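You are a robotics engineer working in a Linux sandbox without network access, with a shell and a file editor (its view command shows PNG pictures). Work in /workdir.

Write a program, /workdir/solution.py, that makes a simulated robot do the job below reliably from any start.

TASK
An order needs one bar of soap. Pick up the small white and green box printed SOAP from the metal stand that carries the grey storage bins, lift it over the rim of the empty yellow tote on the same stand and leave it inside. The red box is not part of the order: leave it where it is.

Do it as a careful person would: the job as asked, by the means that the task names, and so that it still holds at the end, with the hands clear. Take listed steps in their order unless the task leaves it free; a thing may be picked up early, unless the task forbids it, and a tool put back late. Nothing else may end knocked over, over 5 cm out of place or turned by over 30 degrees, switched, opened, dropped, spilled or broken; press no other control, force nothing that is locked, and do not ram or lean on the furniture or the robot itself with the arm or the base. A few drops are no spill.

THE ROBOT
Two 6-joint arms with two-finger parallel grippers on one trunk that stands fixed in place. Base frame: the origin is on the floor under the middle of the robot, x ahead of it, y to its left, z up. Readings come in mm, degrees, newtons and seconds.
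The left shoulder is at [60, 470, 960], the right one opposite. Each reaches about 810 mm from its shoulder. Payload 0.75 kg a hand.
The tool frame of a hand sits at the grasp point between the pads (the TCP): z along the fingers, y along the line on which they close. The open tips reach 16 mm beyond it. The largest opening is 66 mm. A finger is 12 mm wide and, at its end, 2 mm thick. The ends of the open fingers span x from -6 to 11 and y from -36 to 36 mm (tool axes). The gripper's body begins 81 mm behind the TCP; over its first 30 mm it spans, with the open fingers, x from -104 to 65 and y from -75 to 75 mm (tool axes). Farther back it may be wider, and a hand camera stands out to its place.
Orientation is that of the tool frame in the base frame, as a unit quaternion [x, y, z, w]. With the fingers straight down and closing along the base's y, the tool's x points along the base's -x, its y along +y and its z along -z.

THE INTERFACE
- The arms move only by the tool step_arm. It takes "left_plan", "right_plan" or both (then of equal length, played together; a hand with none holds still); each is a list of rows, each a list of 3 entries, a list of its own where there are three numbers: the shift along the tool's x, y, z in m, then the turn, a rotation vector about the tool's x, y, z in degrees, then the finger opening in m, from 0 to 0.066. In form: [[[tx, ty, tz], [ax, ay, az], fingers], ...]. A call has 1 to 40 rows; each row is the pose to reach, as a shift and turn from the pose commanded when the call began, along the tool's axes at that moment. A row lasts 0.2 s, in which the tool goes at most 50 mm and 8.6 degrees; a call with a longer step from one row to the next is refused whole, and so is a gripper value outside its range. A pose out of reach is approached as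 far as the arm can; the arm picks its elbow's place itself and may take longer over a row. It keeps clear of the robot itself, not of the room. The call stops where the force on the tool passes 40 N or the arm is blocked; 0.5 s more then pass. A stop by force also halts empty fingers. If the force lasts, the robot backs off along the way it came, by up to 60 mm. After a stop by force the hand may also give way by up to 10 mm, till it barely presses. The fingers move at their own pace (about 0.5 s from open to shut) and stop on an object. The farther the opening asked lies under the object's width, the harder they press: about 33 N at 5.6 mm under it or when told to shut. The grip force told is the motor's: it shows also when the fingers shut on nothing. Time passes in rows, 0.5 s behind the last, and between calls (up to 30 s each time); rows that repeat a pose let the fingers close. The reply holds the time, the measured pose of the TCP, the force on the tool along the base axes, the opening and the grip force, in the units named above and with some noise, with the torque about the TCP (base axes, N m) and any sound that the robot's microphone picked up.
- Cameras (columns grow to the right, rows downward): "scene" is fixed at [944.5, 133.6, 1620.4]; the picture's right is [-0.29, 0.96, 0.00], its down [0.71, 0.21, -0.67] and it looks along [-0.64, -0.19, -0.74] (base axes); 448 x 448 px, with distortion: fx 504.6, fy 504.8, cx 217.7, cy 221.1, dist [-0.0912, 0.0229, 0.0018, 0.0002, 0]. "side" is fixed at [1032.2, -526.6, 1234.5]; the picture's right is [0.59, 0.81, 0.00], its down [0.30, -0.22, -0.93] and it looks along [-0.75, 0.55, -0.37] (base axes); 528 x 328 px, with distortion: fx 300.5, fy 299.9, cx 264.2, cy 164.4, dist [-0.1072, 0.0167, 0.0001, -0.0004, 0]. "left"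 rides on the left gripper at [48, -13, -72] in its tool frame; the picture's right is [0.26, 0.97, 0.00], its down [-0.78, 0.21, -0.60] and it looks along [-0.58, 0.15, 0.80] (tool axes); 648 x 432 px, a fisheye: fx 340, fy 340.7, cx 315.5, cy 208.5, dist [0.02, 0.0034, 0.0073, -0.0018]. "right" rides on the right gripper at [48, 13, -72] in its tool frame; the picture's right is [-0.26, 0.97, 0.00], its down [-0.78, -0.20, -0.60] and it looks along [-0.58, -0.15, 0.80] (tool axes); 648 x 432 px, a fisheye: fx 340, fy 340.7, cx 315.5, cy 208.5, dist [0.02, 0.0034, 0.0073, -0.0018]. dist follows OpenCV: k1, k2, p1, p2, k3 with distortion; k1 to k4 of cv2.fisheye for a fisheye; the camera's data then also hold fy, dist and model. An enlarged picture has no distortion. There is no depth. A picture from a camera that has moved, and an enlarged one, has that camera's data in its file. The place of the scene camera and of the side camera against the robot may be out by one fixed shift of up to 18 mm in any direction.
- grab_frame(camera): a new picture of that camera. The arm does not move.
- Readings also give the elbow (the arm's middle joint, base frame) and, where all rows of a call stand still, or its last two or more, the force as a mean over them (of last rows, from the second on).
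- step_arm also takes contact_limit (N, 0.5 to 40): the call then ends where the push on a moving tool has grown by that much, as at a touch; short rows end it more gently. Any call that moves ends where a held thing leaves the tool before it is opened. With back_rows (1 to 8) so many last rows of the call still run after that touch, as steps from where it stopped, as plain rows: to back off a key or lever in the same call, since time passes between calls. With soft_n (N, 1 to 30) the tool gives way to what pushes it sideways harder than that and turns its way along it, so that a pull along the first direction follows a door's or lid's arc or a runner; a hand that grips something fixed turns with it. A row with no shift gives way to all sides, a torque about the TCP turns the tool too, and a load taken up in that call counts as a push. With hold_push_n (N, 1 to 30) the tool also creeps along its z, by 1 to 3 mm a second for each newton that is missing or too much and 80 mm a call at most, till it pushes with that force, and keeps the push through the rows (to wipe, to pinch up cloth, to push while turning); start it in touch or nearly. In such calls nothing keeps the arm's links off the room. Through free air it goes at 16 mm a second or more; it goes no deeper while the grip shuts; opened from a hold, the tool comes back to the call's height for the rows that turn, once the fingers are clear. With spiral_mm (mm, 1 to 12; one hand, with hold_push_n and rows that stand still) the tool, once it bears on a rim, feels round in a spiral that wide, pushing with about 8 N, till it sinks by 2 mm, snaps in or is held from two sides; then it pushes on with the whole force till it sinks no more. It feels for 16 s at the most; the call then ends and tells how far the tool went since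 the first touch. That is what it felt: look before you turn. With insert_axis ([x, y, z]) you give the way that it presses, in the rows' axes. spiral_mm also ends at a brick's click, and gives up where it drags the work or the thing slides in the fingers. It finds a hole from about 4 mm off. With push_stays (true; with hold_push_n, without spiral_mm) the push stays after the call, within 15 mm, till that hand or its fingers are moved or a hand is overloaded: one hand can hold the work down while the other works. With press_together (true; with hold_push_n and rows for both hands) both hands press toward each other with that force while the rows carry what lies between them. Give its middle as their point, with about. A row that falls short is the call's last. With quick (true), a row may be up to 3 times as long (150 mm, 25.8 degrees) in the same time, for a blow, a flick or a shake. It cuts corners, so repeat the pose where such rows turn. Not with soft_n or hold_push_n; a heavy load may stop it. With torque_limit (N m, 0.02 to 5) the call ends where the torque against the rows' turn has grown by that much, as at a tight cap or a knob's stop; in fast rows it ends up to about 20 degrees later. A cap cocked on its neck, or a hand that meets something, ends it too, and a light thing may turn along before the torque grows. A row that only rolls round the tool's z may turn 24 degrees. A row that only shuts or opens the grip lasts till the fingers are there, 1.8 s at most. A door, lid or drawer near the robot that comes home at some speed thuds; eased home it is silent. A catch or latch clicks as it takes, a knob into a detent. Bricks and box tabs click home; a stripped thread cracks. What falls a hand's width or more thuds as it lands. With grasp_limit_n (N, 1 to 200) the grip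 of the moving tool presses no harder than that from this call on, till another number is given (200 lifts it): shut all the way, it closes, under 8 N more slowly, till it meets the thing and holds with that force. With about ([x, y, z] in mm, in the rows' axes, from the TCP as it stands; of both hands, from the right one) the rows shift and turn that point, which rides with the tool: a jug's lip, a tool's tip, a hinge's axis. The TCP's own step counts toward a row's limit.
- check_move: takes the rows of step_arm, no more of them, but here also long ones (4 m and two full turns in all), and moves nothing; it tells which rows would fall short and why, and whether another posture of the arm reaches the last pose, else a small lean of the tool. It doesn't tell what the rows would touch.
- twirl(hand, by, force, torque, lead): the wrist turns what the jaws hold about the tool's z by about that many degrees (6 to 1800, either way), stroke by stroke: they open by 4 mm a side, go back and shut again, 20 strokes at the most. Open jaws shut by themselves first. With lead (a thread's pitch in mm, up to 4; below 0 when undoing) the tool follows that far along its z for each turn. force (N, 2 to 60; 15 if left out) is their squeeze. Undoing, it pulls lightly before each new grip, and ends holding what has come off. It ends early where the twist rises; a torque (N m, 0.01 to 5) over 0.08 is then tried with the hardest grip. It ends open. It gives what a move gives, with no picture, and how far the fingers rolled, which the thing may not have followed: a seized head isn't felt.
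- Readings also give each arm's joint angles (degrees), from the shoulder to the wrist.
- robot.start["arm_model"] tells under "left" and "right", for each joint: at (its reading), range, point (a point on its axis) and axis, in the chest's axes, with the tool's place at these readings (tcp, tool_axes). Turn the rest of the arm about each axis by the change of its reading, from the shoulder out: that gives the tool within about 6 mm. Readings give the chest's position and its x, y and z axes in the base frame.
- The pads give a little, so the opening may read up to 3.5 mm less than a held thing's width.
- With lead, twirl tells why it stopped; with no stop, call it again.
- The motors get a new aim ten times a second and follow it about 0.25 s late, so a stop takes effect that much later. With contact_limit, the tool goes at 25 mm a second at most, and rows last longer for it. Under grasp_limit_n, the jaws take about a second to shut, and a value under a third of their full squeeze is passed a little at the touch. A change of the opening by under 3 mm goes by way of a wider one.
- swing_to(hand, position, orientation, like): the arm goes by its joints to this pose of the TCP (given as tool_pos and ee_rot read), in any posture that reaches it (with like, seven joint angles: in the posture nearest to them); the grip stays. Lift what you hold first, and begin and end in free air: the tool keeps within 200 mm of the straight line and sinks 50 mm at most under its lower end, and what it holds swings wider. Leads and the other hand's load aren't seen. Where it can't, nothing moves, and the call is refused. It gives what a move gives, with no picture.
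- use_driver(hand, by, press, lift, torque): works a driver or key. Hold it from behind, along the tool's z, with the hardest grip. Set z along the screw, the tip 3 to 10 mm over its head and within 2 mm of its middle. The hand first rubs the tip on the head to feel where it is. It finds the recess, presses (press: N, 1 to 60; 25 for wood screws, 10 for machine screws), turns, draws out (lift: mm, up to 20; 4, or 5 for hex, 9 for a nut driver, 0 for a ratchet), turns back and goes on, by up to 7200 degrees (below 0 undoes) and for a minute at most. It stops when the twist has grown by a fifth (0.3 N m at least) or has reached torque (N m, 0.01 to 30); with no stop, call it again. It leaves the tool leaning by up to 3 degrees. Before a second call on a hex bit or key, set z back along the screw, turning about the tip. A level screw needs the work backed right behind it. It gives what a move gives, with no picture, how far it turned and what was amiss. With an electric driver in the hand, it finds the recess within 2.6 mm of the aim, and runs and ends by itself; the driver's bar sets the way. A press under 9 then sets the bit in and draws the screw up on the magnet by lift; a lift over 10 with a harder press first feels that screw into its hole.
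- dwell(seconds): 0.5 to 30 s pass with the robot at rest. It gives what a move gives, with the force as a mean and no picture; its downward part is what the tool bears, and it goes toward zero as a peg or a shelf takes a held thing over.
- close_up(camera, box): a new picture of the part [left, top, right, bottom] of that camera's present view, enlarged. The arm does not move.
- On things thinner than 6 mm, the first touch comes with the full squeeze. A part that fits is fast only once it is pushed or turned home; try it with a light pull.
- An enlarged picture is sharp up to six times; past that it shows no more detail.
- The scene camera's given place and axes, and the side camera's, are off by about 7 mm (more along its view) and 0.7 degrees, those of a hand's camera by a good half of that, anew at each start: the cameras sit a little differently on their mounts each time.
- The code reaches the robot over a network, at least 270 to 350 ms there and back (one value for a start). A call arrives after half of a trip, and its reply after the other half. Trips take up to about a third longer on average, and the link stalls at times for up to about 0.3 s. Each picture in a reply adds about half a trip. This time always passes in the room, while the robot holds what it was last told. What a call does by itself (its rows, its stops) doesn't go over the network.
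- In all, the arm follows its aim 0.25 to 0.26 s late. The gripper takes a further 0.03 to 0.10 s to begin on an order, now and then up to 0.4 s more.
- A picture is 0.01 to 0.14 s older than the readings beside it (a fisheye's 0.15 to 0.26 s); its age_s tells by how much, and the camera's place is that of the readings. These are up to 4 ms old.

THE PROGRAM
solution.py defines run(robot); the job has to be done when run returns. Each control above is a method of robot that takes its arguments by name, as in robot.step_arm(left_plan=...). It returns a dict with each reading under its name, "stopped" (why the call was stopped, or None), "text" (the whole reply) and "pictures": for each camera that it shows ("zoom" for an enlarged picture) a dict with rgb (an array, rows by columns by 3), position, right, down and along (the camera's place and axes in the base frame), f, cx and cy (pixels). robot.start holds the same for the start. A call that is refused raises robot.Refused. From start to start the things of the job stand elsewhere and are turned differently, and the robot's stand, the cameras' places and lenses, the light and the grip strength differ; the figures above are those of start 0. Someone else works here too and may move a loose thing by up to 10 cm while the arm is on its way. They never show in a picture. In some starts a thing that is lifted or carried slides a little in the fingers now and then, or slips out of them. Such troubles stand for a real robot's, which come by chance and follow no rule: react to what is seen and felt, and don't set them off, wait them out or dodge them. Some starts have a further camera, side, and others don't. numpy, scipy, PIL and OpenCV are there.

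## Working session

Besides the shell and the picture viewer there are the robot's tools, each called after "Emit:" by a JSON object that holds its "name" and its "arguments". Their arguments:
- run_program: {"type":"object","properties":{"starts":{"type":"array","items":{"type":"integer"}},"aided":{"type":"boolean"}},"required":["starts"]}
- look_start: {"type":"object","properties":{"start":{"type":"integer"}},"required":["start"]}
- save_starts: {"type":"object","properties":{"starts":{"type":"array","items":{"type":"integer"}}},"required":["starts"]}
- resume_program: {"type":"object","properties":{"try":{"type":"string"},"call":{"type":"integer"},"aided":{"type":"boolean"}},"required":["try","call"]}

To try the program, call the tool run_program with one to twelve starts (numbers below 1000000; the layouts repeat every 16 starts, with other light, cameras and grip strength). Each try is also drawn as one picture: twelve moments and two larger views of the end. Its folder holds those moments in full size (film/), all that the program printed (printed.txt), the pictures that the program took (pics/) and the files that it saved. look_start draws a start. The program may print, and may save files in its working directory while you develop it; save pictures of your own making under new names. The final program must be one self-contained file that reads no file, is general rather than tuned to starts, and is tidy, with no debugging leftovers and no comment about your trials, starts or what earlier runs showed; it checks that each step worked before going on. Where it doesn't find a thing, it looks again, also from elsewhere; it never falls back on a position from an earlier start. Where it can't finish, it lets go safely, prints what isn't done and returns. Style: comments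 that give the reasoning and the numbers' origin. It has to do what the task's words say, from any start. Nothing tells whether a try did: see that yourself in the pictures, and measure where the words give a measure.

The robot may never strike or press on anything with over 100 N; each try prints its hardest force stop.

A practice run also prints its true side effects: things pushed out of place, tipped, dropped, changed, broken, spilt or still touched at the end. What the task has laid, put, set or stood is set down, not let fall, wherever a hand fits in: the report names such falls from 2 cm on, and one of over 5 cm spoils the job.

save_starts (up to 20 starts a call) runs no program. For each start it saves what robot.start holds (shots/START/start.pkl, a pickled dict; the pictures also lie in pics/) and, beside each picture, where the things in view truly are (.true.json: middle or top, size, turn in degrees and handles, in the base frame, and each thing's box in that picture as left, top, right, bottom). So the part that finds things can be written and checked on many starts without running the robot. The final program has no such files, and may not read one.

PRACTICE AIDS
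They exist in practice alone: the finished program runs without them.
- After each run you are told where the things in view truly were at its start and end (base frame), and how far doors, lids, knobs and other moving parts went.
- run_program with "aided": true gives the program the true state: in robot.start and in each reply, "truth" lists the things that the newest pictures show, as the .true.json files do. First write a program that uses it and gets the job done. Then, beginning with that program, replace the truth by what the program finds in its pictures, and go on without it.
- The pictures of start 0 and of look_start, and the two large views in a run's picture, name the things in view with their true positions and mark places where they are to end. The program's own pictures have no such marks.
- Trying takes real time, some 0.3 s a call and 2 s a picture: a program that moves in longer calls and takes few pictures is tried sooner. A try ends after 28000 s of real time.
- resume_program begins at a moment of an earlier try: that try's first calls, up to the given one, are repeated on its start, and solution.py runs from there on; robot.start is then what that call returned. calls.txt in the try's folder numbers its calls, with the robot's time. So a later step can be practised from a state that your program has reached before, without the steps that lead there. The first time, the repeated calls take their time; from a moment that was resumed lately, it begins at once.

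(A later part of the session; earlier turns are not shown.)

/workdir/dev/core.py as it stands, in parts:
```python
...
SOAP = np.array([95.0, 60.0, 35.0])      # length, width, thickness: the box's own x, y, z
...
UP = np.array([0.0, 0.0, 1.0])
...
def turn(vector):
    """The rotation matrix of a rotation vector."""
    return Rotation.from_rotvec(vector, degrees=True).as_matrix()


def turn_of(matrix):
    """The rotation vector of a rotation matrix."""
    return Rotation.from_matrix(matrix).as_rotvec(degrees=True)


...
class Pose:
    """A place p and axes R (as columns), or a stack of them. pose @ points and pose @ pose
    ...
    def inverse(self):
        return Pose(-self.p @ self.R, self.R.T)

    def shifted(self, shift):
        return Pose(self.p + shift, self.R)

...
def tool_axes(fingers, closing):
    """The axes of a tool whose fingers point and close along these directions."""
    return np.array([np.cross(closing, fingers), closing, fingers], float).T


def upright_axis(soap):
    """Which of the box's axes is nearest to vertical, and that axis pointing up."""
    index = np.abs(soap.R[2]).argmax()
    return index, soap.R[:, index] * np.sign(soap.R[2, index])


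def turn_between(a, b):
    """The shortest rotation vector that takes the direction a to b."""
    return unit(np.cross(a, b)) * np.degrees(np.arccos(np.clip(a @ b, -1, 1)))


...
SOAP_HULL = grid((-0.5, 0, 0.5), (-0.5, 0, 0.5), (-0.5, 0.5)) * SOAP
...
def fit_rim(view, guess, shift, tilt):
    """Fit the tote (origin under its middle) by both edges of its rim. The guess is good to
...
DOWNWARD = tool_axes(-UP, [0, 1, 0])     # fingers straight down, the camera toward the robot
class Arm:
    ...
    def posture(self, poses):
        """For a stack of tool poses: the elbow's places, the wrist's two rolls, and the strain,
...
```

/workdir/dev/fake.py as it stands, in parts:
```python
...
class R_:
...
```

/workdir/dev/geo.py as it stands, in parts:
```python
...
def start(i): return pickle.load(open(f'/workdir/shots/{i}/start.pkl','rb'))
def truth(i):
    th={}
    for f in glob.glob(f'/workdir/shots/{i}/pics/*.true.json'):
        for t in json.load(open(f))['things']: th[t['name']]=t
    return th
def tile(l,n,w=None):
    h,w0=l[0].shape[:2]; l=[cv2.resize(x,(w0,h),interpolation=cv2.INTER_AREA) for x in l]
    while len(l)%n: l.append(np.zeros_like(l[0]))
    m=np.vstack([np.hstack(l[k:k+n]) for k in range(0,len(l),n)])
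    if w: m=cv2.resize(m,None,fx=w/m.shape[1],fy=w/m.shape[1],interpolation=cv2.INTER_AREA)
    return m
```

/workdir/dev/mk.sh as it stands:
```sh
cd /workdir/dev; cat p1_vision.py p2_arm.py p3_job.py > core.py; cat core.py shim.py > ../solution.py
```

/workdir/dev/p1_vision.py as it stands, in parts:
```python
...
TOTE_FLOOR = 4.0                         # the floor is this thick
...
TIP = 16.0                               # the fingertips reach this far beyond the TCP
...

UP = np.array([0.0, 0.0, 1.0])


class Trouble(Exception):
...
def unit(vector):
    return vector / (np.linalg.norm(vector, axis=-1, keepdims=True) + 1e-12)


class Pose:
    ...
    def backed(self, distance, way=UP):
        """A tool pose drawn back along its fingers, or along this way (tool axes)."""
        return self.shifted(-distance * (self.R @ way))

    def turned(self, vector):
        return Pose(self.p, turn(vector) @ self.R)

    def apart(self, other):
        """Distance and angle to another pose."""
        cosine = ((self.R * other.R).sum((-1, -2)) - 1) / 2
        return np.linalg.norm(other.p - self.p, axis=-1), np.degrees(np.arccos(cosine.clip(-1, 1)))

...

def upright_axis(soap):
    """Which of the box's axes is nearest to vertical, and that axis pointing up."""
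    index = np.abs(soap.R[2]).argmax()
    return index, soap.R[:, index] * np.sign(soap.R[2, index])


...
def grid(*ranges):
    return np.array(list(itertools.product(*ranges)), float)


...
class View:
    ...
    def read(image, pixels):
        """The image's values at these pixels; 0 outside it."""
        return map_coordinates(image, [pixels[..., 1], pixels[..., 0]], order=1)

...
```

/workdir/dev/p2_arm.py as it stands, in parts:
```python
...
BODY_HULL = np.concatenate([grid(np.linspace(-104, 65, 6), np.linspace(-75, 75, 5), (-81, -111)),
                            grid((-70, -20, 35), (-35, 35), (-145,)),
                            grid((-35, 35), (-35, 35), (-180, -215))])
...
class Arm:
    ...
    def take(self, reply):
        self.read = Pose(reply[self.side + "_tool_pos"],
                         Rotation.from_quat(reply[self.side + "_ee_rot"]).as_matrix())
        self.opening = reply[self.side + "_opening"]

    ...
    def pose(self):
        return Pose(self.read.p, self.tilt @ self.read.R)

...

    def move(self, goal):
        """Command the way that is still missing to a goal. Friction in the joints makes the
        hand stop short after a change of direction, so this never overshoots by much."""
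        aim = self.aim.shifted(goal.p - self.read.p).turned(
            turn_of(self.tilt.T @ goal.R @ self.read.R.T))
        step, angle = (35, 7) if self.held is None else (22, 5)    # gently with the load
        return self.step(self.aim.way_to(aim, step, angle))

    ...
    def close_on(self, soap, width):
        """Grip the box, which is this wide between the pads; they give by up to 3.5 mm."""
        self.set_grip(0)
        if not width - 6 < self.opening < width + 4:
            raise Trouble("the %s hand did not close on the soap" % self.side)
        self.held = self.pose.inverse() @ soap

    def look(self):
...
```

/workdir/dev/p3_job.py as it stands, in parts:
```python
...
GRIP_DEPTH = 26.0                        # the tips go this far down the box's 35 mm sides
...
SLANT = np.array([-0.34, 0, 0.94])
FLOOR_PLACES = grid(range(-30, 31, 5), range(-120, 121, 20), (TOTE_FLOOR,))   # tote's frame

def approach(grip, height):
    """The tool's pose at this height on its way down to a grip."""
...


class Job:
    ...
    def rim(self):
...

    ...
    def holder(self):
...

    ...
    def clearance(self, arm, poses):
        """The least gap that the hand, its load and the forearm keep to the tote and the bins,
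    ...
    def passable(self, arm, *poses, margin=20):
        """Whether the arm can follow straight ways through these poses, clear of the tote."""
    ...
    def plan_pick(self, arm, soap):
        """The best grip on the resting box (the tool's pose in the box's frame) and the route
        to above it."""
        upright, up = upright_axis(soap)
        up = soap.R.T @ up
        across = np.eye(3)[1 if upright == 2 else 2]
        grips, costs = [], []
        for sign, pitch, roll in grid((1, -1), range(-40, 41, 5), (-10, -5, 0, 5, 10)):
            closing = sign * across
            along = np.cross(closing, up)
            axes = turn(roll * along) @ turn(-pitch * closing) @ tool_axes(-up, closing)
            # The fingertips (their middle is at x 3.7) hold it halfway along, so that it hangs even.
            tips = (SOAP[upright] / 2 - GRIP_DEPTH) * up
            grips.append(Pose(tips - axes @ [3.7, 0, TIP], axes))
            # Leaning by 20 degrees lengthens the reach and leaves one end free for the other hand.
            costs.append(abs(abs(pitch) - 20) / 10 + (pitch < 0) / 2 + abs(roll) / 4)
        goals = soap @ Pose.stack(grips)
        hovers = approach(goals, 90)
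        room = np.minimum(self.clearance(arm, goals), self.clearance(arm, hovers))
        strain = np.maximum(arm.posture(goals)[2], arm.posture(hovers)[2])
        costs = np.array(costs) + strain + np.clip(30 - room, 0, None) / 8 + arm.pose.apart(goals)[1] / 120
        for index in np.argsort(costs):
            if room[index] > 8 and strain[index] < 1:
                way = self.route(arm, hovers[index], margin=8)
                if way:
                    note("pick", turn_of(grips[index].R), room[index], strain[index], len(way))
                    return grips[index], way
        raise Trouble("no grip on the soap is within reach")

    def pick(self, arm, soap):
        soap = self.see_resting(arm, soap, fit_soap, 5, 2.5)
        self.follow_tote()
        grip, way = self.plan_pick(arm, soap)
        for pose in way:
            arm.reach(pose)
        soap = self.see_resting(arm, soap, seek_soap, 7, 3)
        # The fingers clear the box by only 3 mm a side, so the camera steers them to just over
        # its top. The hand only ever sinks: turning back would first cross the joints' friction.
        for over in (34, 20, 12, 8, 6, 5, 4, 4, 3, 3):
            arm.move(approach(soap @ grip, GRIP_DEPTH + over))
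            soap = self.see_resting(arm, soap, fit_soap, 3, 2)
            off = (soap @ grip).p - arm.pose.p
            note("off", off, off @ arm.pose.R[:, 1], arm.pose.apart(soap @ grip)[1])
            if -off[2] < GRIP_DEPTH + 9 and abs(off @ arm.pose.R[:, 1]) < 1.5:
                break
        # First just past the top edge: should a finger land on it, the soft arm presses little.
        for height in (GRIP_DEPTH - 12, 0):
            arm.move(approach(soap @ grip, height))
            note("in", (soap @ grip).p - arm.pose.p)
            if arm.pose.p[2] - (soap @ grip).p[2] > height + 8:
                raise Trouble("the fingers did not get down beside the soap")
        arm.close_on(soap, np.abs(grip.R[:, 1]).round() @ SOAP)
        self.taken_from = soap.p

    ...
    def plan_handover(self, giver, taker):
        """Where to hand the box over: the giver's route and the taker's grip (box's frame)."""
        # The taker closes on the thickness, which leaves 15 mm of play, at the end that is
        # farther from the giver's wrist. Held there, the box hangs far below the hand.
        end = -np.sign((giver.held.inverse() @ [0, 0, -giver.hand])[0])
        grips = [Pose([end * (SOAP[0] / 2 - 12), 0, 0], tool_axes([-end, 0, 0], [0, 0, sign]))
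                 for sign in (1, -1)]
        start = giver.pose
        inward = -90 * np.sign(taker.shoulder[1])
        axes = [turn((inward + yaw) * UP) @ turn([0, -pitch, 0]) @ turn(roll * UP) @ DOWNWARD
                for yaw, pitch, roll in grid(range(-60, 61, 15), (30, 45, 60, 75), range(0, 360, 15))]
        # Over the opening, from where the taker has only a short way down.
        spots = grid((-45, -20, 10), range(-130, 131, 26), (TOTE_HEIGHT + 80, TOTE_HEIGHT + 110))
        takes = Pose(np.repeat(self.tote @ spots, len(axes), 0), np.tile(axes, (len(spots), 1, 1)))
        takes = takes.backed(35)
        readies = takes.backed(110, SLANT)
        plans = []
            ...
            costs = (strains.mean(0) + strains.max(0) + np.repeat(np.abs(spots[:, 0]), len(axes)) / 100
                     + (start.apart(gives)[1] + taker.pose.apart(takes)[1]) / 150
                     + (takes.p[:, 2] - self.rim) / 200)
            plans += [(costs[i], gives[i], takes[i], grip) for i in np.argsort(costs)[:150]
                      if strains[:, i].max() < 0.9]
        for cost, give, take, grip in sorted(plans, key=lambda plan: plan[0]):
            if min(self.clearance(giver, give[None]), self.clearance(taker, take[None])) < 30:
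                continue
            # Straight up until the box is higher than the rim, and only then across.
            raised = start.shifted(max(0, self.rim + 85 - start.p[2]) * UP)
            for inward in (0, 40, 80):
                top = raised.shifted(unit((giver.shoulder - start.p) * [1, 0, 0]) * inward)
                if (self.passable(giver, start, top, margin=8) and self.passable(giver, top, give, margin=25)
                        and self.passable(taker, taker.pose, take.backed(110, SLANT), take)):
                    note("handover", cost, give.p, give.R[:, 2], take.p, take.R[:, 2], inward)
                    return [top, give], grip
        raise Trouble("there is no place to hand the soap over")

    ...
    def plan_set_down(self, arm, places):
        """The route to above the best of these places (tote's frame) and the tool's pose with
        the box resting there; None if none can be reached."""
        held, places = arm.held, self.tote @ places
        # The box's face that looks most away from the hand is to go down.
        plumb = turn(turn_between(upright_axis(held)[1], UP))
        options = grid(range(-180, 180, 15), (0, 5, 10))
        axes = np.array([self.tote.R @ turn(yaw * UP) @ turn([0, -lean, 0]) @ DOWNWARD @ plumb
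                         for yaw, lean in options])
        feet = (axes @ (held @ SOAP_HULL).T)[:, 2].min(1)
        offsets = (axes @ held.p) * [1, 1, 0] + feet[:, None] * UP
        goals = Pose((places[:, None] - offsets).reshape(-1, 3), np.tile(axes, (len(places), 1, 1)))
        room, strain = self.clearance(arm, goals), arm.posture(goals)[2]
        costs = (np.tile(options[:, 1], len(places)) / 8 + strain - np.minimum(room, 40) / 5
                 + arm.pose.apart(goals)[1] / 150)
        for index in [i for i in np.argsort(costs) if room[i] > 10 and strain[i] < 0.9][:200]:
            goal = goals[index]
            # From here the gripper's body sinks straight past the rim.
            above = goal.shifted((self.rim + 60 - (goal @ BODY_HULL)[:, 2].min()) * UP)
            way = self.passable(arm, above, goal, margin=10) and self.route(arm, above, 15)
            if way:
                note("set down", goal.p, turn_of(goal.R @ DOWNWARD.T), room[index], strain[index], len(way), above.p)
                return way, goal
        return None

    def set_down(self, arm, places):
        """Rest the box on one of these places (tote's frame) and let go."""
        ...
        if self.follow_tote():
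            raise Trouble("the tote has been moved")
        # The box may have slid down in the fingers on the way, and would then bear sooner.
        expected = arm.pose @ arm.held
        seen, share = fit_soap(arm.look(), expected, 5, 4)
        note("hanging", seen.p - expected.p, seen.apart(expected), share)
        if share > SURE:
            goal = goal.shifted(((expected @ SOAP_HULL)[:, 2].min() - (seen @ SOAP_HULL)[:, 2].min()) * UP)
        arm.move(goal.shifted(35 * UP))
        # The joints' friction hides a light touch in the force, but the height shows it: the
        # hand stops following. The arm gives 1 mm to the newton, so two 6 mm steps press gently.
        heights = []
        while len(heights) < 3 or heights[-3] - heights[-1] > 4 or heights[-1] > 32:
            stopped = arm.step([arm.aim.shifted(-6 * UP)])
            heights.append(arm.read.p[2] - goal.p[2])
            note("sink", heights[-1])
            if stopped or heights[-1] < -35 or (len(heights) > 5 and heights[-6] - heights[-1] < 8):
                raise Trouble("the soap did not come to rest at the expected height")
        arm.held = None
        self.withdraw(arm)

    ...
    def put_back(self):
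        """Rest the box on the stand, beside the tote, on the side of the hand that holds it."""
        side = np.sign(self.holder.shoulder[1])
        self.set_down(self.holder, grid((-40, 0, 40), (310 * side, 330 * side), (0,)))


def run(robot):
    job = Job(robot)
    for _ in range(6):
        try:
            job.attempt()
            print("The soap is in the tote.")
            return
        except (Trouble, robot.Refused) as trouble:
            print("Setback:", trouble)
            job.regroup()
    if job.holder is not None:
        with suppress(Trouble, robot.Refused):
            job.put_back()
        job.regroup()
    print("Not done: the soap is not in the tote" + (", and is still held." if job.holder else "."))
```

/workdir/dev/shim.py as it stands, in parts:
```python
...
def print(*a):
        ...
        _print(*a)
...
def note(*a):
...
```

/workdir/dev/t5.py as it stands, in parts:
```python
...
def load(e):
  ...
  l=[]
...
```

```bash
cd /workdir/dev; cat > t8.py <<'P'
from fake import *
j=Job(R_(1)); L,R=j.arms; print(L.upper,L.fore,L.hand,L.shoulder)
j.tote=Pose([557.4,43,690]); 
L.held=Pose([1*(SOAP[0]/2-12),0,0],tool_axes([-1,0,0],[0,0,1])).inverse()
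for yaw in (0,-15,-30,-60,-75,-90,-105,90):
  for lean in (0,5,10):
    held=L.held; places=j.tote@FLOOR_PLACES
    plumb = turn(turn_between(upright_axis(held)[1], UP))
    axes=np.array([turn(yaw*UP)@turn([0,-lean,0])@DOWNWARD@plumb])
    feet = (axes @ (held @ SOAP_HULL).T)[:, 2].min(1)
    offsets = (axes @ held.p) * [1, 1, 0] + feet[:, None] * UP
    goals = Pose((places[:, None] - offsets).reshape(-1, 3), np.tile(axes, (len(places), 1, 1)))
    room,strain=j.clearance(L,goals),np.maximum(L.posture(goals)[2],L.posture(goals.shifted(112*UP))[2])
    out=[]
    for lim in (.9,1.0,1.1):
        ok=strain<lim
        out.append((round(room[ok].max(),1),goals.p[ok][room[ok].argmax()].round()) if ok.any() else None)
    print(yaw,lean,out)
P
python3 t8.py; python3 -c "
from geo import *
m=start(1)['arm_model']['left']; print(m['range'],m['at'])"
```

```text
305.85568492346187 299.961430854035 199.81526468215583 [ 60.1 470.  959.9]
0 0 [(np.float64(6.7), array([527., 143., 777.])), (np.float64(12.2), array([537., 143., 777.])), (np.float64(12.2), array([537., 143., 777.]))]
0 5 [(np.float64(11.6), array([544., 143., 779.])), (np.float64(12.5), array([539., 123., 779.])), (np.float64(17.5), array([544., 123., 779.]))]
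0 10 [(np.float64(11.4), array([546., 123., 781.])), (np.float64(18.7), array([556., 123., 781.])), (np.float64(18.7), array([556., 123., 781.]))]
-15 0 [(np.float64(-9.3), array([527., 143., 777.])), (np.float64(-2.1), array([537., 143., 777.])), (np.float64(-2.1), array([537., 143., 777.]))]
-15 5 [(np.float64(-5.2), array([539., 144., 779.])), (np.float64(0.6), array([544., 124., 779.])), (np.float64(0.6), array([544., 124., 779.]))]
-15 10 [(np.float64(2.0), array([556., 125., 781.])), (np.float64(2.0), array([556., 125., 781.])), (np.float64(2.0), array([556., 105., 781.]))]
-30 0 [(np.float64(-20.9), array([527., 143., 777.])), (np.float64(-10.9), array([537., 143., 777.])), (np.float64(-10.3), array([542., 143., 777.]))]
-30 5 [(np.float64(-15.8), array([540., 145., 779.])), (np.float64(-10.0), array([545., 125., 779.])), (np.float64(-9.0), array([550., 125., 779.]))]
-30 10 [(np.float64(-7.8), array([557., 126., 781.])), (np.float64(-7.8), array([557., 126., 781.])), (np.float64(-7.8), array([557., 106., 781.]))]
-60 0 [(np.float64(-24.6), array([527., 143., 777.])), (np.float64(-14.6), array([537., 143., 777.])), (np.float64(-9.6), array([542., 143., 777.]))]
-60 5 [(np.float64(-15.7), array([541., 146., 779.])), (np.float64(-15.0), array([541., 126., 779.])), (np.float64(-5.0), array([551., 126., 779.]))]
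-60 10 [(np.float64(-5.4), array([554., 128., 781.])), (np.float64(-5.2), array([559., 128., 781.])), (np.float64(-5.2), array([559., 108., 781.]))]
-75 0 [(np.float64(-15.0), array([532., 163., 777.])), (np.float64(-6.4), array([537., 143., 777.])), (np.float64(-1.4), array([542., 143., 777.]))]
-75 5 [(np.float64(-5.1), array([542., 146., 779.])), (np.float64(-4.5), array([542., 126., 779.])), (np.float64(0.5), array([547., 126., 779.]))]
-75 10 [(np.float64(2.4), array([551., 129., 781.])), (np.float64(4.7), array([556., 129., 781.])), (np.float64(4.7), array([556., 129., 781.]))]
-90 0 [(np.float64(1.6), array([542., 163., 777.])), (np.float64(7.9), array([537., 143., 777.])), (np.float64(12.9), array([542., 143., 777.]))]
-90 5 [(np.float64(10.0), array([542., 146., 779.])), (np.float64(11.7), array([547., 146., 779.])), (np.float64(12.4), array([542., 126., 779.]))]
-90 10 [(np.float64(11.7), array([542., 129., 781.])), (np.float64(16.7), array([547., 129., 781.])), (np.float64(21.0), array([552., 129., 781.]))]
-105 0 [(np.float64(-15.0), array([542., 163., 777.])), (np.float64(-15.0), array([542., 163., 777.])), (np.float64(-11.5), array([542., 143., 777.]))]
-105 5 [(np.float64(-12.2), array([538., 146., 779.])), (np.float64(-7.2), array([543., 146., 779.])), (np.float64(-5.1), array([548., 146., 779.]))]
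-105 10 [(np.float64(-12.9), array([534., 129., 781.])), (np.float64(-7.9), array([539., 129., 781.])), (np.float64(2.1), array([549., 129., 781.]))]
90 0 [(np.float64(-21.8), array([527., 143., 777.])), (np.float64(-18.0), array([537., 143., 777.])), (np.float64(-6.6), array([527., 123., 777.]))]
90 5 [(np.float64(-28.1), array([527., 160., 779.])), (np.float64(-25.2), array([537., 160., 779.])), (np.float64(-10.8), array([527., 140., 779.]))]
90 10 [None, None, (np.float64(-16.0), array([527., 157., 781.]))]
[[-175.0, 175.0], [-104.0, 70.0], [0.0, 0.0], [2.0, 178.0], [-175.0, 175.0], [-105.0, 126.0], [-175.0, 175.0]] [60.99, 24.05, 0.0, 47.36, 0.07, 109.32, 60.96]
```

```bash
cd /workdir/dev; export OMP_NUM_THREADS=1; cat > t9.py <<'P'
import pickle,glob,sys,re
from t5 import *
E=[];F=[]
for r in sorted(glob.glob('../runs/009_*'))+sorted(glob.glob('../runs/008_*')):
    i=int(r.split('start')[1]); log=pickle.load(open(f'{r}/log.pkl','rb')); TT=truth(i%16); T=np.array(TT['open tub']['centre'])-[0,0,109]; S=np.array(TT['soap box']['centre'])
    rims=[e for e in log if e[0]=='fit_rim']; 
    h=[Pose(*e[4][0]) for e in rims if e[5].get('model')=='fisheye'][0]
    soaps=[e for e in log if e[0]=='fit_soap']
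    e=soaps[1]; v=load(e); s=Pose(*e[4][0])
    t,sh=fit_rim(v,h,20,2.5)
    print(i,'left',h.p-T,'right',t.p-T,round(sh,2),turn_of(t.R)[2].round(1),'soap',s.p-S,'rel left',h.p-s.p-(T-S),'rel right',t.p-s.p-(T-S))
P
python3 t9.py
```

```text
108 left [ -9.8 -16.9  -3.7] right [  7.2   7.7 -12.8] 0.06 -1.1 soap [12.5 -7.9  3.8] rel left [-22.3  -9.   -7.5] rel right [ -5.3  15.6 -16.5]
111 left [ -5.6   5.5 -10.5] right [-5.3 16.4  0.2] 0.01 -1.5 soap [-6.2 10.1 -3.1] rel left [ 0.6 -4.6 -7.4] rel right [1.  6.3 3.3]
112 left [ 4.8 18.9 -1.2] right [ -4.6  18.5 -13.9] 0.05 2.1 soap [ -8.9 -12.2  -9. ] rel left [13.7 31.1  7.8] rel right [ 4.3 30.7 -5. ]
113 left [ -2.6 -17.1 -12. ] right [  7.3 -17.1 -19.4] 0.07 2.0 soap [-8.1 -2.2 -8.2] rel left [  5.5 -14.9  -3.8] rel right [ 15.4 -14.9 -11.2]
114 left [-3.   3.9 -9.9] right [  4.4   3.9 -12.8] 0.07 -0.6 soap [-10.2   6.7  -4.2] rel left [ 7.1 -2.8 -5.7] rel right [14.6 -2.8 -8.6]
115 left [  3.8   1.8 -10.6] right [  2.    1.8 -15.6] 0.09 1.4 soap [7.4 7.  3.1] rel left [ -3.6  -5.2 -13.7] rel right [ -5.4  -5.2 -18.7]
116 left [-2.5  6.7 -9.3] right [  7.4   9.8 -14.2] 0.05 1.2 soap [ -9.1   3.2 -10.8] rel left [6.6 3.5 1.5] rel right [16.6  6.6 -3.4]
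117 left [ -1.3   1.  -12.6] right [ 3.5  3.7 -9.2] 0.33 -1.1 soap [ 7.  -5.7  1.7] rel left [ -8.3   6.7 -14.3] rel right [ -3.6   9.4 -10.9]
118 left [ -5.4  -3.8 -11.5] right [14.2  5.8 -6. ] 0.04 4.2 soap [ 0.2  2.8 -4.2] rel left [-5.6 -6.6 -7.3] rel right [14.   2.9 -1.9]
119 left [-6.7 -6.3 -9.4] right [ 16.5  -5.1 -13. ] 0.03 3.0 soap [-2.9  3.9 -5.2] rel left [ -3.8 -10.3  -4.2] rel right [19.4 -9.1 -7.8]
0 left [ 1.  18.8 -4.8] right [ -3.   18.6 -24.8] 0.13 1.8 soap [ -9.6 -13.5  -5.3] rel left [10.7 32.3  0.5] rel right [  6.6  32.2 -19.5]
10 left [ 6.2 12.  -2. ] right [  4.4  15.1 -14.9] 0.15 -0.6 soap [-3.2 12.7  0.7] rel left [ 9.4 -0.7 -2.7] rel right [  7.6   2.4 -15.5]
2 left [ 0.7  2.1 -1.6] right [  1.8  -8.9 -11.7] 0.12 -0.1 soap [-10.9   5.9  -3.2] rel left [11.6 -3.7  1.6] rel right [ 12.7 -14.8  -8.5]
3 left [ 1.2 10.1 -2.1] right [  0.4   8.9 -17.5] 0.1 1.3 soap [7.7 4.7 2.6] rel left [-6.5  5.4 -4.7] rel right [ -7.3   4.2 -20.1]
4 left [-4.4  0.4  2.2] right [4.8 6.  4.2] 0.04 1.6 soap [-10.5   2.6 -10.6] rel left [ 6.  -2.2 12.8] rel right [15.2  3.3 14.8]
5 left [1.1 2.6 0.3] right [  9.6   2.6 -18.3] 0.13 -0.1 soap [ 5.5 -4.5  2. ] rel left [-4.4  7.2 -1.7] rel right [  4.    7.1 -20.3]
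6 left [-5.1  4.2 -8.4] right [ -5.3  11.7 -13.8] 0.04 2.0 soap [-0.9  1.5 -2.9] rel left [-4.1  2.8 -5.5] rel right [ -4.4  10.2 -10.9]
9 left [ 0.2  2.1 -7. ] right [  0.2  10.3 -10.9] 0.03 -0.1 soap [-8.2  8.4 -3. ] rel left [ 8.4 -6.3 -4. ] rel right [ 8.5  2.  -8. ]
```

```bash
cd /workdir/runs; for d in *; do echo $d $(cat $d/printed.txt | grep -E "Setback|slip" | cut -c1-80 | tr '\n' '|'); done
```

```text
002_start0
004_start1
005_start1
006_start1 Not done: the soap slipped out of the right hand|
006_start7 Not done: the soap slipped out of the right hand|
007_start1
007_start7
008_start0
008_start10
008_start2
008_start3
008_start4
008_start5
008_start6
008_start9
009_start108 Setback: the fingers did not get down beside the soap|Setback: the soap slipped out of the right hand|Setback: there is no place to hand the soap over|Setback: there is no place to hand the soap over|Setback: there is no place to hand the soap over|Setback: there is no place to hand the soap over|
009_start111
009_start112
009_start113
009_start114
009_start115
009_start116 Setback: the soap slipped out of the right hand|
009_start117
009_start118 Setback: the fingers did not get down beside the soap|Setback: the soap slipped out of the right hand|
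009_start119
```

```bash
cd /workdir/dev; cp p3_job.py p3_v9.py; cp p2_arm.py p2_v9.py; python3 - <<'P'
import re
s=open('p3_job.py').read()
def rep(a,b):
    global s
    assert s.count(a)==1,(s.count(a),a)
    s=s.replace(a,b)
rep('''            axes = turn(roll * along) @ turn(-pitch * closing) @ tool_axes(-up, closing)
            # The fingertips (their middle is at x 3.7) hold it halfway along, so that it hangs even.
            tips = (SOAP[upright] / 2 - GRIP_DEPTH) * up
            grips.append(Pose(tips - axes @ [3.7, 0, TIP], axes))
            # Leaning by 20 degrees lengthens the reach and leaves one end free for the other hand.
            costs.append(abs(abs(pitch) - 20) / 10 + (pitch < 0) / 2 + abs(roll) / 4)
''','''            axes = turn(roll * along) @ turn(-pitch * closing) @ tool_axes(-up, closing)
            # The fingertips (their middle is at x 3.7) hold it halfway along, so that it hangs
            # even. A rolled hand is centred on the top face, where the fingers have to get past.
            tips = SOAP[upright] / 2 * up - GRIP_DEPTH * turn(roll * along) @ up
            grips.append(Pose(tips - axes @ [3.7, 0, TIP], axes))
            # Leaning by 20 degrees lengthens the reach and leaves one end free for the other
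            # hand. Rolling away from the tote is for when there is no room without.
            costs.append(abs(abs(pitch) - 20) / 10 + (pitch < 0) / 2 + abs(roll) / 3)
''')
rep('''np.clip(30 - room, 0, None) / 8''','''np.clip(25 - room, 0, None) / 8''')
rep('''        for over in (34, 20, 12, 8, 6, 5, 4, 4, 3, 3):
            arm.move(approach(soap @ grip, GRIP_DEPTH + over))
''','''        # Near the box it stops turning, as the wrist's friction makes a turn jolt the tips.
        for over in (34, 22, 15, 10, 7, 5, 4, 4, 3, 3):
            arm.move(approach(soap @ grip, GRIP_DEPTH + over), turning=over > 20)
''')
rep('''            arm.move(approach(soap @ grip, height))
''','''            arm.move(approach(soap @ grip, height), turning=False)
''')
rep('''            # Straight up until the box is higher than the rim, and only then across.
            raised = start.shifted(max(0, self.rim + 85 - start.p[2]) * UP)
            for inward in (0, 40, 80):
                top = raised.shifted(unit((giver.shoulder - start.p) * [1, 0, 0]) * inward)
                if (self.passable(giver, start, top, margin=8) and self.passable(giver, top, give, margin=25)
                        and self.passable(taker, taker.pose, take.backed(110, SLANT), take)):
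                    note("handover", cost, give.p, give.R[:, 2], take.p, take.R[:, 2], inward)
                    return [top, give], grip
''','''            if not self.passable(taker, taker.pose, take.backed(110, SLANT), take):
                continue
            for top in tops:
                if self.passable(giver, top, give, margin=25):
                    note("handover", cost, give.p, give.R[:, 2], take.p, take.R[:, 2], top.p - start.p)
                    return [top, give], grip
''')
rep('''        start = giver.pose
        inward''','''        # The box goes up until it is higher than the rim, and only then across. On the way up it
        # backs off from the flaring wall, and a stretched arm draws in toward its shoulder.
        start = giver.pose
        away = np.sign(start.p[1] - self.tote.p[1])
        tops = [start.shifted([-back, away * aside, max(0, self.rim + 85 - start.p[2])])
                for back, aside in grid((0, 40, 80), (25, 50, 75))]
        tops = [top for top in tops if self.passable(giver, start, top, margin=15)]
        inward''')
rep('''options = grid(range(-180, 180, 15), (0, 5, 10))''','''options = grid(range(-180, 180, 15), (0, 5, 10, 15))''')
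rep('''        costs = (np.tile(options[:, 1], len(places)) / 8 + strain - np.minimum(room, 40) / 5
                 + arm.pose.apart(goals)[1] / 150)
        for index in [i for i in np.argsort(costs) if room[i] > 10 and strain[i] < 0.9][:200]:
            goal = goals[index]
            # From here the gripper's body sinks straight past the rim.
            above = goal.shifted((self.rim + 60 - (goal @ BODY_HULL)[:, 2].min()) * UP)
''','''        costs = (np.tile(options[:, 1], len(places)) / 8 + strain - np.minimum(room, 30) / 3
                 + arm.pose.apart(goals)[1] / 150)
        for index in [i for i in np.argsort(costs) if room[i] > 10 and strain[i] < 0.95][:200]:
            goal = goals[index]
            # From here the gripper's body sinks past the rim, along the fingers.
            above = goal.backed(self.rim + 45 - (goal @ BODY_HULL)[:, 2].min())
''')
rep('''range(-120, 121, 20), (TOTE_FLOOR,))''','''range(-120, 121, 15), (TOTE_FLOOR,))''')
rep('''        arm.move(goal.shifted(35 * UP))''','''        arm.move(goal.backed(35))''')
rep('''        """Rest the box on the stand, beside the tote, on the side of the hand that holds it."""
        side = np.sign(self.holder.shoulder[1])
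        self.set_down(self.holder, grid((-40, 0, 40), (310 * side, 330 * side), (0,)))
''','''        """Rest the box on the stand where it lay, or as far from the tote on its other side."""
        x, y, _ = self.tote.inverse() @ self.taken_from
        self.set_down(self.holder, grid((x, x - 40), (y, -y), (0,)))
''')
open('p3_job.py','w').write(s)
s=open('p2_arm.py').read()
rep('''    def move(self, goal):
        """Command the way that is still missing to a goal. Friction in the joints makes the
        hand stop short after a change of direction, so this never overshoots by much."""
        aim = self.aim.shifted(goal.p - self.read.p).turned(
            turn_of(self.tilt.T @ goal.R @ self.read.R.T))
''','''    def move(self, goal, turning=True):
        """Command the way that is still missing to a goal. Friction in the joints makes the
        hand stop short after a change of direction, so this never overshoots by much."""
        aim = self.aim.shifted(goal.p - self.read.p)
        if turning:
            aim = aim.turned(turn_of(self.tilt.T @ goal.R @ self.read.R.T))
''')
rep('''        self.held = self.pose.inverse() @ soap
''','''        # The pads square it and centre it between them.
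        held = self.pose.inverse() @ soap
        self.held = held.shifted([0, -held.p[1], 0]).turned(
            turn_between(nearest_axis(held, SIDEWAYS)[1], SIDEWAYS))
''')
open('p2_arm.py','w').write(s)
s=open('p1_vision.py').read()
rep('''def upright_axis(soap):
    """Which of the box's axes is nearest to vertical, and that axis pointing up."""
    index = np.abs(soap.R[2]).argmax()
    return index, soap.R[:, index] * np.sign(soap.R[2, index])
''','''def nearest_axis(soap, direction=UP):
    """Which of the box's axes is nearest to a direction, and that axis pointing the same way."""
    shares = direction @ soap.R
    index = np.abs(shares).argmax()
    return index, soap.R[:, index] * np.sign(shares[index])
''')
rep('''UP = np.array([0.0, 0.0, 1.0])
''','''UP = np.array([0.0, 0.0, 1.0])
SIDEWAYS = np.array([0.0, 1.0, 0.0])
''')
open('p1_vision.py','w').write(s)
P
sed -i 's/upright_axis/nearest_axis/g' p3_job.py fake.py t8.py; sh mk.sh; export OMP_NUM_THREADS=1; (python3 fake.py 1 40 nom > a.txt &  python3 fake.py 2 60 nudge > b.txt; wait); cat a.txt b.txt
```

```text
Counter({'ok': 40})
9 [500.0, -300.0] [-26.1  83. ] -24 2 [12.6  8.  -1.3] no grip on the soap is within reach
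7 [450.0, -200.0] [-65.7  34.7] 28 2 [-4.3  0.9 -3.6] no grip on the soap is within reach
7 [450.0, -200.0] [-37.3  54.2] 23 2 [ 2.9 -7.1  3.1] no grip on the soap is within reach
1 [600.0, -250.0] [ 29. -49.] 28 2 [16.6  1.9 -1.1] ok tight
2 [600.0, -200.0] [15.2 58.9] -12 2 [-11.   -1.8   1.6] no grip on the soap is within reach
6 [500.0, -250.0] [-3.1 62.5] 19 2 [-10.9   4.6  -3.6] no grip on the soap is within reach
1 [600.0, -250.0] [ 2.5 74.8] -8 2 [-9.8  3.  -3.6] no grip on the soap is within reach
7 [450.0, -200.0] [-45.4  59.9] -17 2 [ -9.  -11.1   2.1] no grip on the soap is within reach
10 [550.0, -300.0] [23.  35.8] -12 2 [ -8.6 -12.4  -1.3] no grip on the soap is within reach
7 [450.0, -200.0] [-36.2  53.3] -26 2 [ -3.3 -13.5  -4.3] no grip on the soap is within reach
0 [550.0, -250.0] [-62.9  51. ] 6 2 [-5.4  5.3  6.3] no grip on the soap is within reach
9 [500.0, -300.0] [-62.1  68.3] -10 2 [ -3.  -12.5  -2.1] no grip on the soap is within reach
2 [600.0, -200.0] [-72.   44.5] -27 2 [1.  5.1 0.1] no grip on the soap is within reach
1 [600.0, -250.0] [-34.4  84.5] -18 2 [ 8.5  6.9 -0.8] no grip on the soap is within reach
7 [450.0, -200.0] [13.  43.6] 18 2 [-13.9 -15.1  -0.5] no grip on the soap is within reach
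Counter({'ok': 45, 'no grip on the soap is within reach': 14, 'ok tight': 1})
```

```bash
cd /workdir/dev; sed -i 's/stopped = arm.step(\[arm.aim.shifted(-6 \* UP)\])/stopped = arm.step([arm.aim.backed(-6)])/' p3_job.py; sed -i 's/for _ in range(6):/for _ in range(8):/' p3_job.py; grep -n "backed(-6)\|range(8)" p3_job.py; sh mk.sh
```

```text
444:            stopped = arm.step([arm.aim.backed(-6)])
490:    for _ in range(8):
```

Emit:
{"name": "run_program", "arguments": {"starts": [120,121,122,123,124,125,126,127,129,130,131,136]}}

```text
start 120: the program ran to its end; ended at 112 s after 82 calls; force stops 0; side effects: none; picture: runs/010_start120/film.png
truly, at the start (base frame, mm): soap box middle [600.0, -250.0, 719.0], turned 0.0 degrees; open tub middle [560.0, 60.0, 811.0], turned 0.0 degrees
truly, at the end (base frame, mm): soap box middle [555.0, 119.0, 753.0], turned 44.0 degrees; open tub middle [560.0, 60.0, 811.0], turned 0.0 degrees; second clamp lever middle [740.0, 304.0, 743.0], turned to -0.0 degrees (shut 0.0, open 100.0); stationery box middle [600.0, -400.0, 724.0], turned -90.0 degrees
truly, parts that move: third clamp lever turns from 0 (shut) to 100 (open) degrees: -0 at the start, -0 to -0 on the way, -0 at the end; third clamp plunger slides from -1 (shut) to 24 (open) mm: 0.4 at the start, 0.4 to 0.4 on the way, 0.4 at the end; third clamp tip slides from 0 (shut) to 5 (open) mm: 2 at the start, 2 to 2 on the way, 2 at the end; fourth clamp lever turns from 0 (shut) to 100 (open) degrees: -0 at the start, -0 to -0 on the way, -0 at the end; second clamp lever turns from 0 (shut) to 100 (open) degrees: -0 at the start, -0 to -0 on the way, -0 at the end; second clamp plunger slides from -1 (shut) to 24 (open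) mm: 0.4 at the start, 0.4 to 0.4 on the way, 0.4 at the end; second clamp tip slides from 0 (shut) to 5 (open) mm: 2 at the start, 2 to 2 on the way, 2 at the end
Setback: no grip on the soap is within reach
The soap is in the tote.

start 121: the program ran to its end; ended at 89 s after 67 calls; force stops 0; side effects: none; picture: runs/010_start121/film.png
truly, at the start (base frame, mm): soap box middle [500.0, -300.0, 719.0], turned 0.0 degrees; open tub middle [460.0, 10.0, 811.0], turned 0.0 degrees
truly, at the end (base frame, mm): soap box middle [472.0, 82.0, 753.0], turned 61.0 degrees; open tub middle [460.0, 10.0, 811.0], turned 0.0 degrees; stationery box middle [500.0, -450.0, 724.0], turned -90.0 degrees; second clamp lever middle [640.0, 253.0, 743.0], turned to -0.0 degrees (shut 0.0, open 100.0); third clamp lever middle [640.0, -223.0, 743.0], turned to -0.0 degrees (shut 0.0, open 100.0)
truly, parts that move: second clamp lever turns from 0 (shut) to 100 (open) degrees: -0 at the start, -0 to -0 on the way, -0 at the end; third clamp lever turns from 0 (shut) to 100 (open) degrees: -0 at the start, -0 to -0 on the way, -0 at the end; third clamp plunger slides from -1 (shut) to 24 (open) mm: 0.4 at the start, 0.4 to 0.4 on the way, 0.4 at the end; third clamp tip slides from 0 (shut) to 5 (open) mm: 2 at the start, 2 to 2 on the way, 2 at the end; fourth clamp lever turns from 0 (shut) to 100 (open) degrees: -0 at the start, -0 to -0 on the way, -0 at the end
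The soap is in the tote.

start 122: the program ran to its end; ended at 88 s after 64 calls; force stops 0; side effects: none; picture: runs/010_start122/film.png
truly, at the start (base frame, mm): soap box middle [550.0, -300.0, 719.0], turned 0.0 degrees; open tub middle [510.0, 10.0, 811.0], turned 0.0 degrees
truly, at the end (base frame, mm): soap box middle [520.0, 110.0, 753.0], turned 72.0 degrees; open tub middle [510.0, 10.0, 811.0], turned 0.0 degrees; second clamp lever middle [690.0, 254.0, 743.0], turned to -0.0 degrees (shut 0.0, open 100.0); stationery box middle [550.0, -450.0, 724.0], turned -90.0 degrees
truly, parts that move: third clamp lever turns from 0 (shut) to 100 (open) degrees: -0 at the start, -0 to -0 on the way, -0 at the end; third clamp plunger slides from -1 (shut) to 24 (open) mm: 0.4 at the start, 0.4 to 0.4 on the way, 0.4 at the end; third clamp tip slides from 0 (shut) to 5 (open) mm: 2 at the start, 2 to 2 on the way, 2 at the end; fourth clamp lever turns from 0 (shut) to 100 (open) degrees: -0 at the start, -0 to -0 on the way, -0 at the end; second clamp lever turns from 0 (shut) to 100 (open) degrees: -0 at the start, -0 to -0 on the way, -0 at the end; second clamp plunger slides from -1 (shut) to 24 (open) mm: 0.4 at the start, 0.4 to 0.4 on the way, 0.4 at the end; second clamp tip slides from 0 (shut) to 5 (open) mm: 2 at the start, 2 to 2 on the way, 2 at the end
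The soap is in the tote.

start 123: the program ran to its end; ended at 88 s after 68 calls; force stops 0; side effects: none; picture: runs/010_start123/film.png
truly, at the start (base frame, mm): soap box middle [600.0, -200.0, 719.0], turned 0.0 degrees; open tub middle [560.0, 110.0, 811.0], turned 0.0 degrees
truly, at the end (base frame, mm): soap box middle [571.0, 183.0, 753.0], turned 64.0 degrees; open tub middle [560.0, 110.0, 811.0], turned 0.0 degrees; second clamp lever middle [740.0, 353.0, 743.0], turned to -0.0 degrees (shut 0.0, open 100.0); stationery box middle [600.0, -350.0, 724.0], turned -90.0 degrees
truly, parts that move: third clamp lever turns from 0 (shut) to 100 (open) degrees: -0 at the start, -0 to -0 on the way, -0 at the end; third clamp plunger slides from -1 (shut) to 24 (open) mm: 0.4 at the start, 0.4 to 0.4 on the way, 0.4 at the end; third clamp tip slides from 0 (shut) to 5 (open) mm: 2 at the start, 2 to 2 on the way, 2 at the end; fourth clamp lever turns from 0 (shut) to 100 (open) degrees: -0 at the start, -0 to -0 on the way, -0 at the end; second clamp lever turns from 0 (shut) to 100 (open) degrees: -0 at the start, -0 to -0 on the way, -0 at the end; second clamp plunger slides from -1 (shut) to 24 (open) mm: 0.4 at the start, 0.4 to 0.4 on the way, 0.4 at the end; second clamp tip slides from 0 (shut) to 5 (open) mm: 2 at the start, 2 to 2 on the way, 2 at the end
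The soap is in the tote.

start 124: the program ran to its end; ended at 83 s after 67 calls; force stops 0; side effects: none; picture: runs/010_start124/film.png
truly, at the start (base frame, mm): soap box middle [550.0, -250.0, 719.0], turned 0.0 degrees; open tub middle [510.0, 60.0, 811.0], turned 0.0 degrees
truly, at the end (base frame, mm): soap box middle [501.0, 150.0, 753.0], turned 110.0 degrees; open tub middle [510.0, 60.0, 811.0], turned 0.0 degrees; stationery box middle [550.0, -400.0, 724.0], turned -90.0 degrees; second clamp lever middle [690.0, 304.0, 743.0], turned to -0.0 degrees (shut 0.0, open 100.0)
truly, parts that move: third clamp lever turns from 0 (shut) to 100 (open) degrees: -0 at the start, -0 to -0 on the way, -0 at the end; third clamp plunger slides from -1 (shut) to 24 (open) mm: 0.4 at the start, 0.4 to 0.4 on the way, 0.4 at the end; third clamp tip slides from 0 (shut) to 5 (open) mm: 2 at the start, 2 to 2 on the way, 2 at the end; fourth clamp lever turns from 0 (shut) to 100 (open) degrees: -0 at the start, -0 to -0 on the way, -0 at the end; second clamp lever turns from 0 (shut) to 100 (open) degrees: -0 at the start, -0 to -0 on the way, -0 at the end; second clamp plunger slides from -1 (shut) to 24 (open) mm: 0.4 at the start, 0.4 to 0.4 on the way, 0.4 at the end; second clamp tip slides from 0 (shut) to 5 (open) mm: 2 at the start, 2 to 2 on the way, 2 at the end
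The soap is in the tote.

start 125: the program ran to its end; ended at 145 s after 107 calls; force stops 0; side effects: none; picture: runs/010_start125/film.png
truly, at the start (base frame, mm): soap box middle [550.0, -300.0, 719.0], turned 0.0 degrees; open tub middle [510.0, 10.0, 811.0], turned 0.0 degrees
truly, at the end (base frame, mm): soap box middle [524.0, 87.0, 753.0], turned 156.0 degrees; open tub middle [510.0, 10.0, 811.0], turned 0.0 degrees; second clamp lever middle [690.0, 254.0, 743.0], turned to -0.0 degrees (shut 0.0, open 100.0); stationery box middle [550.0, -450.0, 724.0], turned -90.0 degrees
truly, parts that move: third clamp lever turns from 0 (shut) to 100 (open) degrees: -0 at the start, -0 to -0 on the way, -0 at the end; third clamp plunger slides from -1 (shut) to 24 (open) mm: 0.4 at the start, 0.4 to 0.4 on the way, 0.4 at the end; third clamp tip slides from 0 (shut) to 5 (open) mm: 2 at the start, 2 to 2 on the way, 2 at the end; fourth clamp lever turns from 0 (shut) to 100 (open) degrees: -0 at the start, -0 to -0 on the way, -0 at the end; second clamp lever turns from 0 (shut) to 100 (open) degrees: -0 at the start, -0 to -0 on the way, -0 at the end; second clamp plunger slides from -1 (shut) to 24 (open) mm: 0.4 at the start, 0.4 to 0.4 on the way, 0.4 at the end; second clamp tip slides from 0 (shut) to 5 (open) mm: 2 at the start, 2 to 2 on the way, 2 at the end
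Setback: the soap slipped out of the right hand
The soap is in the tote.

start 126: the program ran to its end; ended at 135 s after 106 calls; force stops 0; side effects: none; picture: runs/010_start126/film.png
truly, at the start (base frame, mm): soap box middle [550.0, -250.0, 719.0], turned 0.0 degrees; open tub middle [510.0, 60.0, 811.0], turned 0.0 degrees
truly, at the end (base frame, mm): soap box middle [512.0, 161.0, 753.0], turned 87.0 degrees; open tub middle [510.0, 60.0, 811.0], turned 0.0 degrees; stationery box middle [550.0, -400.0, 724.0], turned -90.0 degrees; second clamp lever middle [690.0, 304.0, 743.0], turned to -0.0 degrees (shut 0.0, open 100.0)
truly, parts that move: third clamp lever turns from 0 (shut) to 100 (open) degrees: -0 at the start, -0 to -0 on the way, -0 at the end; third clamp plunger slides from -1 (shut) to 24 (open) mm: 0.4 at the start, 0.4 to 0.4 on the way, 0.4 at the end; third clamp tip slides from 0 (shut) to 5 (open) mm: 2 at the start, 2 to 2 on the way, 2 at the end; fourth clamp lever turns from 0 (shut) to 100 (open) degrees: -0 at the start, -0 to -0 on the way, -0 at the end; second clamp lever turns from 0 (shut) to 100 (open) degrees: -0 at the start, -0 to -0 on the way, -0 at the end; second clamp plunger slides from -1 (shut) to 24 (open) mm: 0.4 at the start, 0.4 to 0.4 on the way, 0.4 at the end; second clamp tip slides from 0 (shut) to 5 (open) mm: 2 at the start, 2 to 2 on the way, 2 at the end
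Setback: the soap slipped out of the right hand
The soap is in the tote.

start 127: the program ran to its end; ended at 83 s after 63 calls; force stops 0; side effects: none; picture: runs/010_start127/film.png
truly, at the start (base frame, mm): soap box middle [500.0, -300.0, 719.0], turned 0.0 degrees; open tub middle [460.0, 10.0, 811.0], turned 0.0 degrees; stationery box middle [500.0, -450.0, 724.0], turned -90.0 degrees
truly, at the end (base frame, mm): soap box middle [473.0, 107.0, 753.0], turned -115.0 degrees; open tub middle [460.0, 10.0, 811.0], turned 0.0 degrees; stationery box middle [500.0, -450.0, 724.0], turned -90.0 degrees; second clamp lever middle [640.0, 254.0, 743.0], turned to -0.0 degrees (shut 0.0, open 100.0)
truly, parts that move: second clamp lever turns from 0 (shut) to 100 (open) degrees: -0 at the start, -0 to -0 on the way, -0 at the end; third clamp lever turns from 0 (shut) to 100 (open) degrees: -0 at the start, -0 to -0 on the way, -0 at the end; third clamp plunger slides from -1 (shut) to 24 (open) mm: 0.4 at the start, 0.4 to 0.4 on the way, 0.4 at the end; third clamp tip slides from 0 (shut) to 5 (open) mm: 2 at the start, 2 to 2 on the way, 2 at the end; fourth clamp lever turns from 0 (shut) to 100 (open) degrees: -0 at the start, -0 to -0 on the way, -0 at the end; second clamp plunger slides from -1 (shut) to 24 (open) mm: 0.4 at the start, 0.4 to 0.4 on the way, 0.4 at the end; second clamp tip slides from 0 (shut) to 5 (open) mm: 2 at the start, 2 to 2 on the way, 2 at the end
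The soap is in the tote.

start 129: the program ran to its end; ended at 87 s after 65 calls; force stops 0; side effects: none; picture: runs/010_start129/film.png
truly, at the start (base frame, mm): soap box middle [600.0, -250.0, 719.0], turned 0.0 degrees; open tub middle [560.0, 60.0, 811.0], turned 0.0 degrees
truly, at the end (base frame, mm): soap box middle [552.0, 107.0, 753.0], turned 40.0 degrees; open tub middle [560.0, 60.0, 811.0], turned 0.0 degrees; second clamp lever middle [740.0, 304.0, 743.0], turned to -0.0 degrees (shut 0.0, open 100.0); stationery box middle [600.0, -400.0, 724.0], turned -90.0 degrees
truly, parts that move: third clamp lever turns from 0 (shut) to 100 (open) degrees: -0 at the start, -0 to -0 on the way, -0 at the end; third clamp plunger slides from -1 (shut) to 24 (open) mm: 0.4 at the start, 0.4 to 0.4 on the way, 0.4 at the end; third clamp tip slides from 0 (shut) to 5 (open) mm: 2 at the start, 2 to 2 on the way, 2 at the end; fourth clamp lever turns from 0 (shut) to 100 (open) degrees: -0 at the start, -0 to -0 on the way, -0 at the end; second clamp lever turns from 0 (shut) to 100 (open) degrees: -0 at the start, -0 to -0 on the way, -0 at the end
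The soap is in the tote.

start 130: the program ran to its end; ended at 87 s after 64 calls; force stops 0; side effects: none; picture: runs/010_start130/film.png
truly, at the start (base frame, mm): soap box middle [600.0, -200.0, 719.0], turned 0.0 degrees; open tub middle [560.0, 110.0, 811.0], turned 0.0 degrees
truly, at the end (base frame, mm): soap box middle [553.0, 214.0, 753.0], turned 94.0 degrees; open tub middle [560.0, 110.0, 811.0], turned 0.0 degrees; second clamp lever middle [740.0, 353.0, 743.0], turned to -0.0 degrees (shut 0.0, open 100.0); stationery box middle [600.0, -350.0, 724.0], turned -90.0 degrees
truly, parts that move: third clamp lever turns from 0 (shut) to 100 (open) degrees: -0 at the start, -0 to -0 on the way, -0 at the end; third clamp plunger slides from -1 (shut) to 24 (open) mm: 0.4 at the start, 0.4 to 0.4 on the way, 0.4 at the end; third clamp tip slides from 0 (shut) to 5 (open) mm: 2 at the start, 2 to 2 on the way, 2 at the end; fourth clamp lever turns from 0 (shut) to 100 (open) degrees: -0 at the start, -0 to -0 on the way, -0 at the end; second clamp lever turns from 0 (shut) to 100 (open) degrees: -0 at the start, -0 to -0 on the way, -0 at the end; second clamp plunger slides from -1 (shut) to 24 (open) mm: 0.4 at the start, 0.4 to 0.4 on the way, 0.4 at the end; second clamp tip slides from 0 (shut) to 5 (open) mm: 2 at the start, 2 to 2 on the way, 2 at the end
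The soap is in the tote.

start 131: the program ran to its end; ended at 92 s after 68 calls; force stops 0; side effects: none; picture: runs/010_start131/film.png
truly, at the start (base frame, mm): soap box middle [600.0, -250.0, 719.0], turned 0.0 degrees; open tub middle [560.0, 60.0, 811.0], turned 0.0 degrees
truly, at the end (base frame, mm): soap box middle [560.0, 142.0, 753.0], turned 92.0 degrees; open tub middle [560.0, 60.0, 811.0], turned 0.0 degrees; second clamp lever middle [740.0, 303.0, 743.0], turned to -0.0 degrees (shut 0.0, open 100.0); stationery box middle [600.0, -400.0, 724.0], turned -90.0 degrees
truly, parts that move: third clamp lever turns from 0 (shut) to 100 (open) degrees: -0 at the start, -0 to -0 on the way, -0 at the end; third clamp plunger slides from -1 (shut) to 24 (open) mm: 0.4 at the start, 0.4 to 0.4 on the way, 0.4 at the end; third clamp tip slides from 0 (shut) to 5 (open) mm: 2 at the start, 2 to 2 on the way, 2 at the end; fourth clamp lever turns from 0 (shut) to 100 (open) degrees: -0 at the start, -0 to -0 on the way, -0 at the end; second clamp lever turns from 0 (shut) to 100 (open) degrees: -0 at the start, -0 to -0 on the way, -0 at the end; second clamp plunger slides from -1 (shut) to 24 (open) mm: 0.4 at the start, 0.4 to 0.4 on the way, 0.4 at the end; second clamp tip slides from 0 (shut) to 5 (open) mm: 2 at the start, 2 to 2 on the way, 2 at the end
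The soap is in the tote.

start 136: the program ran to its end; ended at 85 s after 64 calls; force stops 0; side effects: none; picture: runs/010_start136/film.png
truly, at the start (base frame, mm): soap box middle [600.0, -250.0, 719.0], turned 0.0 degrees; open tub middle [560.0, 60.0, 811.0], turned 0.0 degrees
truly, at the end (base frame, mm): soap box middle [558.0, 109.0, 753.0], turned 37.0 degrees; open tub middle [560.0, 60.0, 811.0], turned 0.0 degrees; second clamp lever middle [740.0, 304.0, 743.0], turned to -0.0 degrees (shut 0.0, open 100.0); stationery box middle [600.0, -400.0, 724.0], turned -90.0 degrees
truly, parts that move: third clamp lever turns from 0 (shut) to 100 (open) degrees: -0 at the start, -0 to -0 on the way, -0 at the end; third clamp plunger slides from -1 (shut) to 24 (open) mm: 0.4 at the start, 0.4 to 0.4 on the way, 0.4 at the end; third clamp tip slides from 0 (shut) to 5 (open) mm: 2 at the start, 2 to 2 on the way, 2 at the end; fourth clamp lever turns from 0 (shut) to 100 (open) degrees: -0 at the start, -0 to -0 on the way, -0 at the end; second clamp lever turns from 0 (shut) to 100 (open) degrees: -0 at the start, -0 to -0 on the way, -0 at the end
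The soap is in the tote.
```

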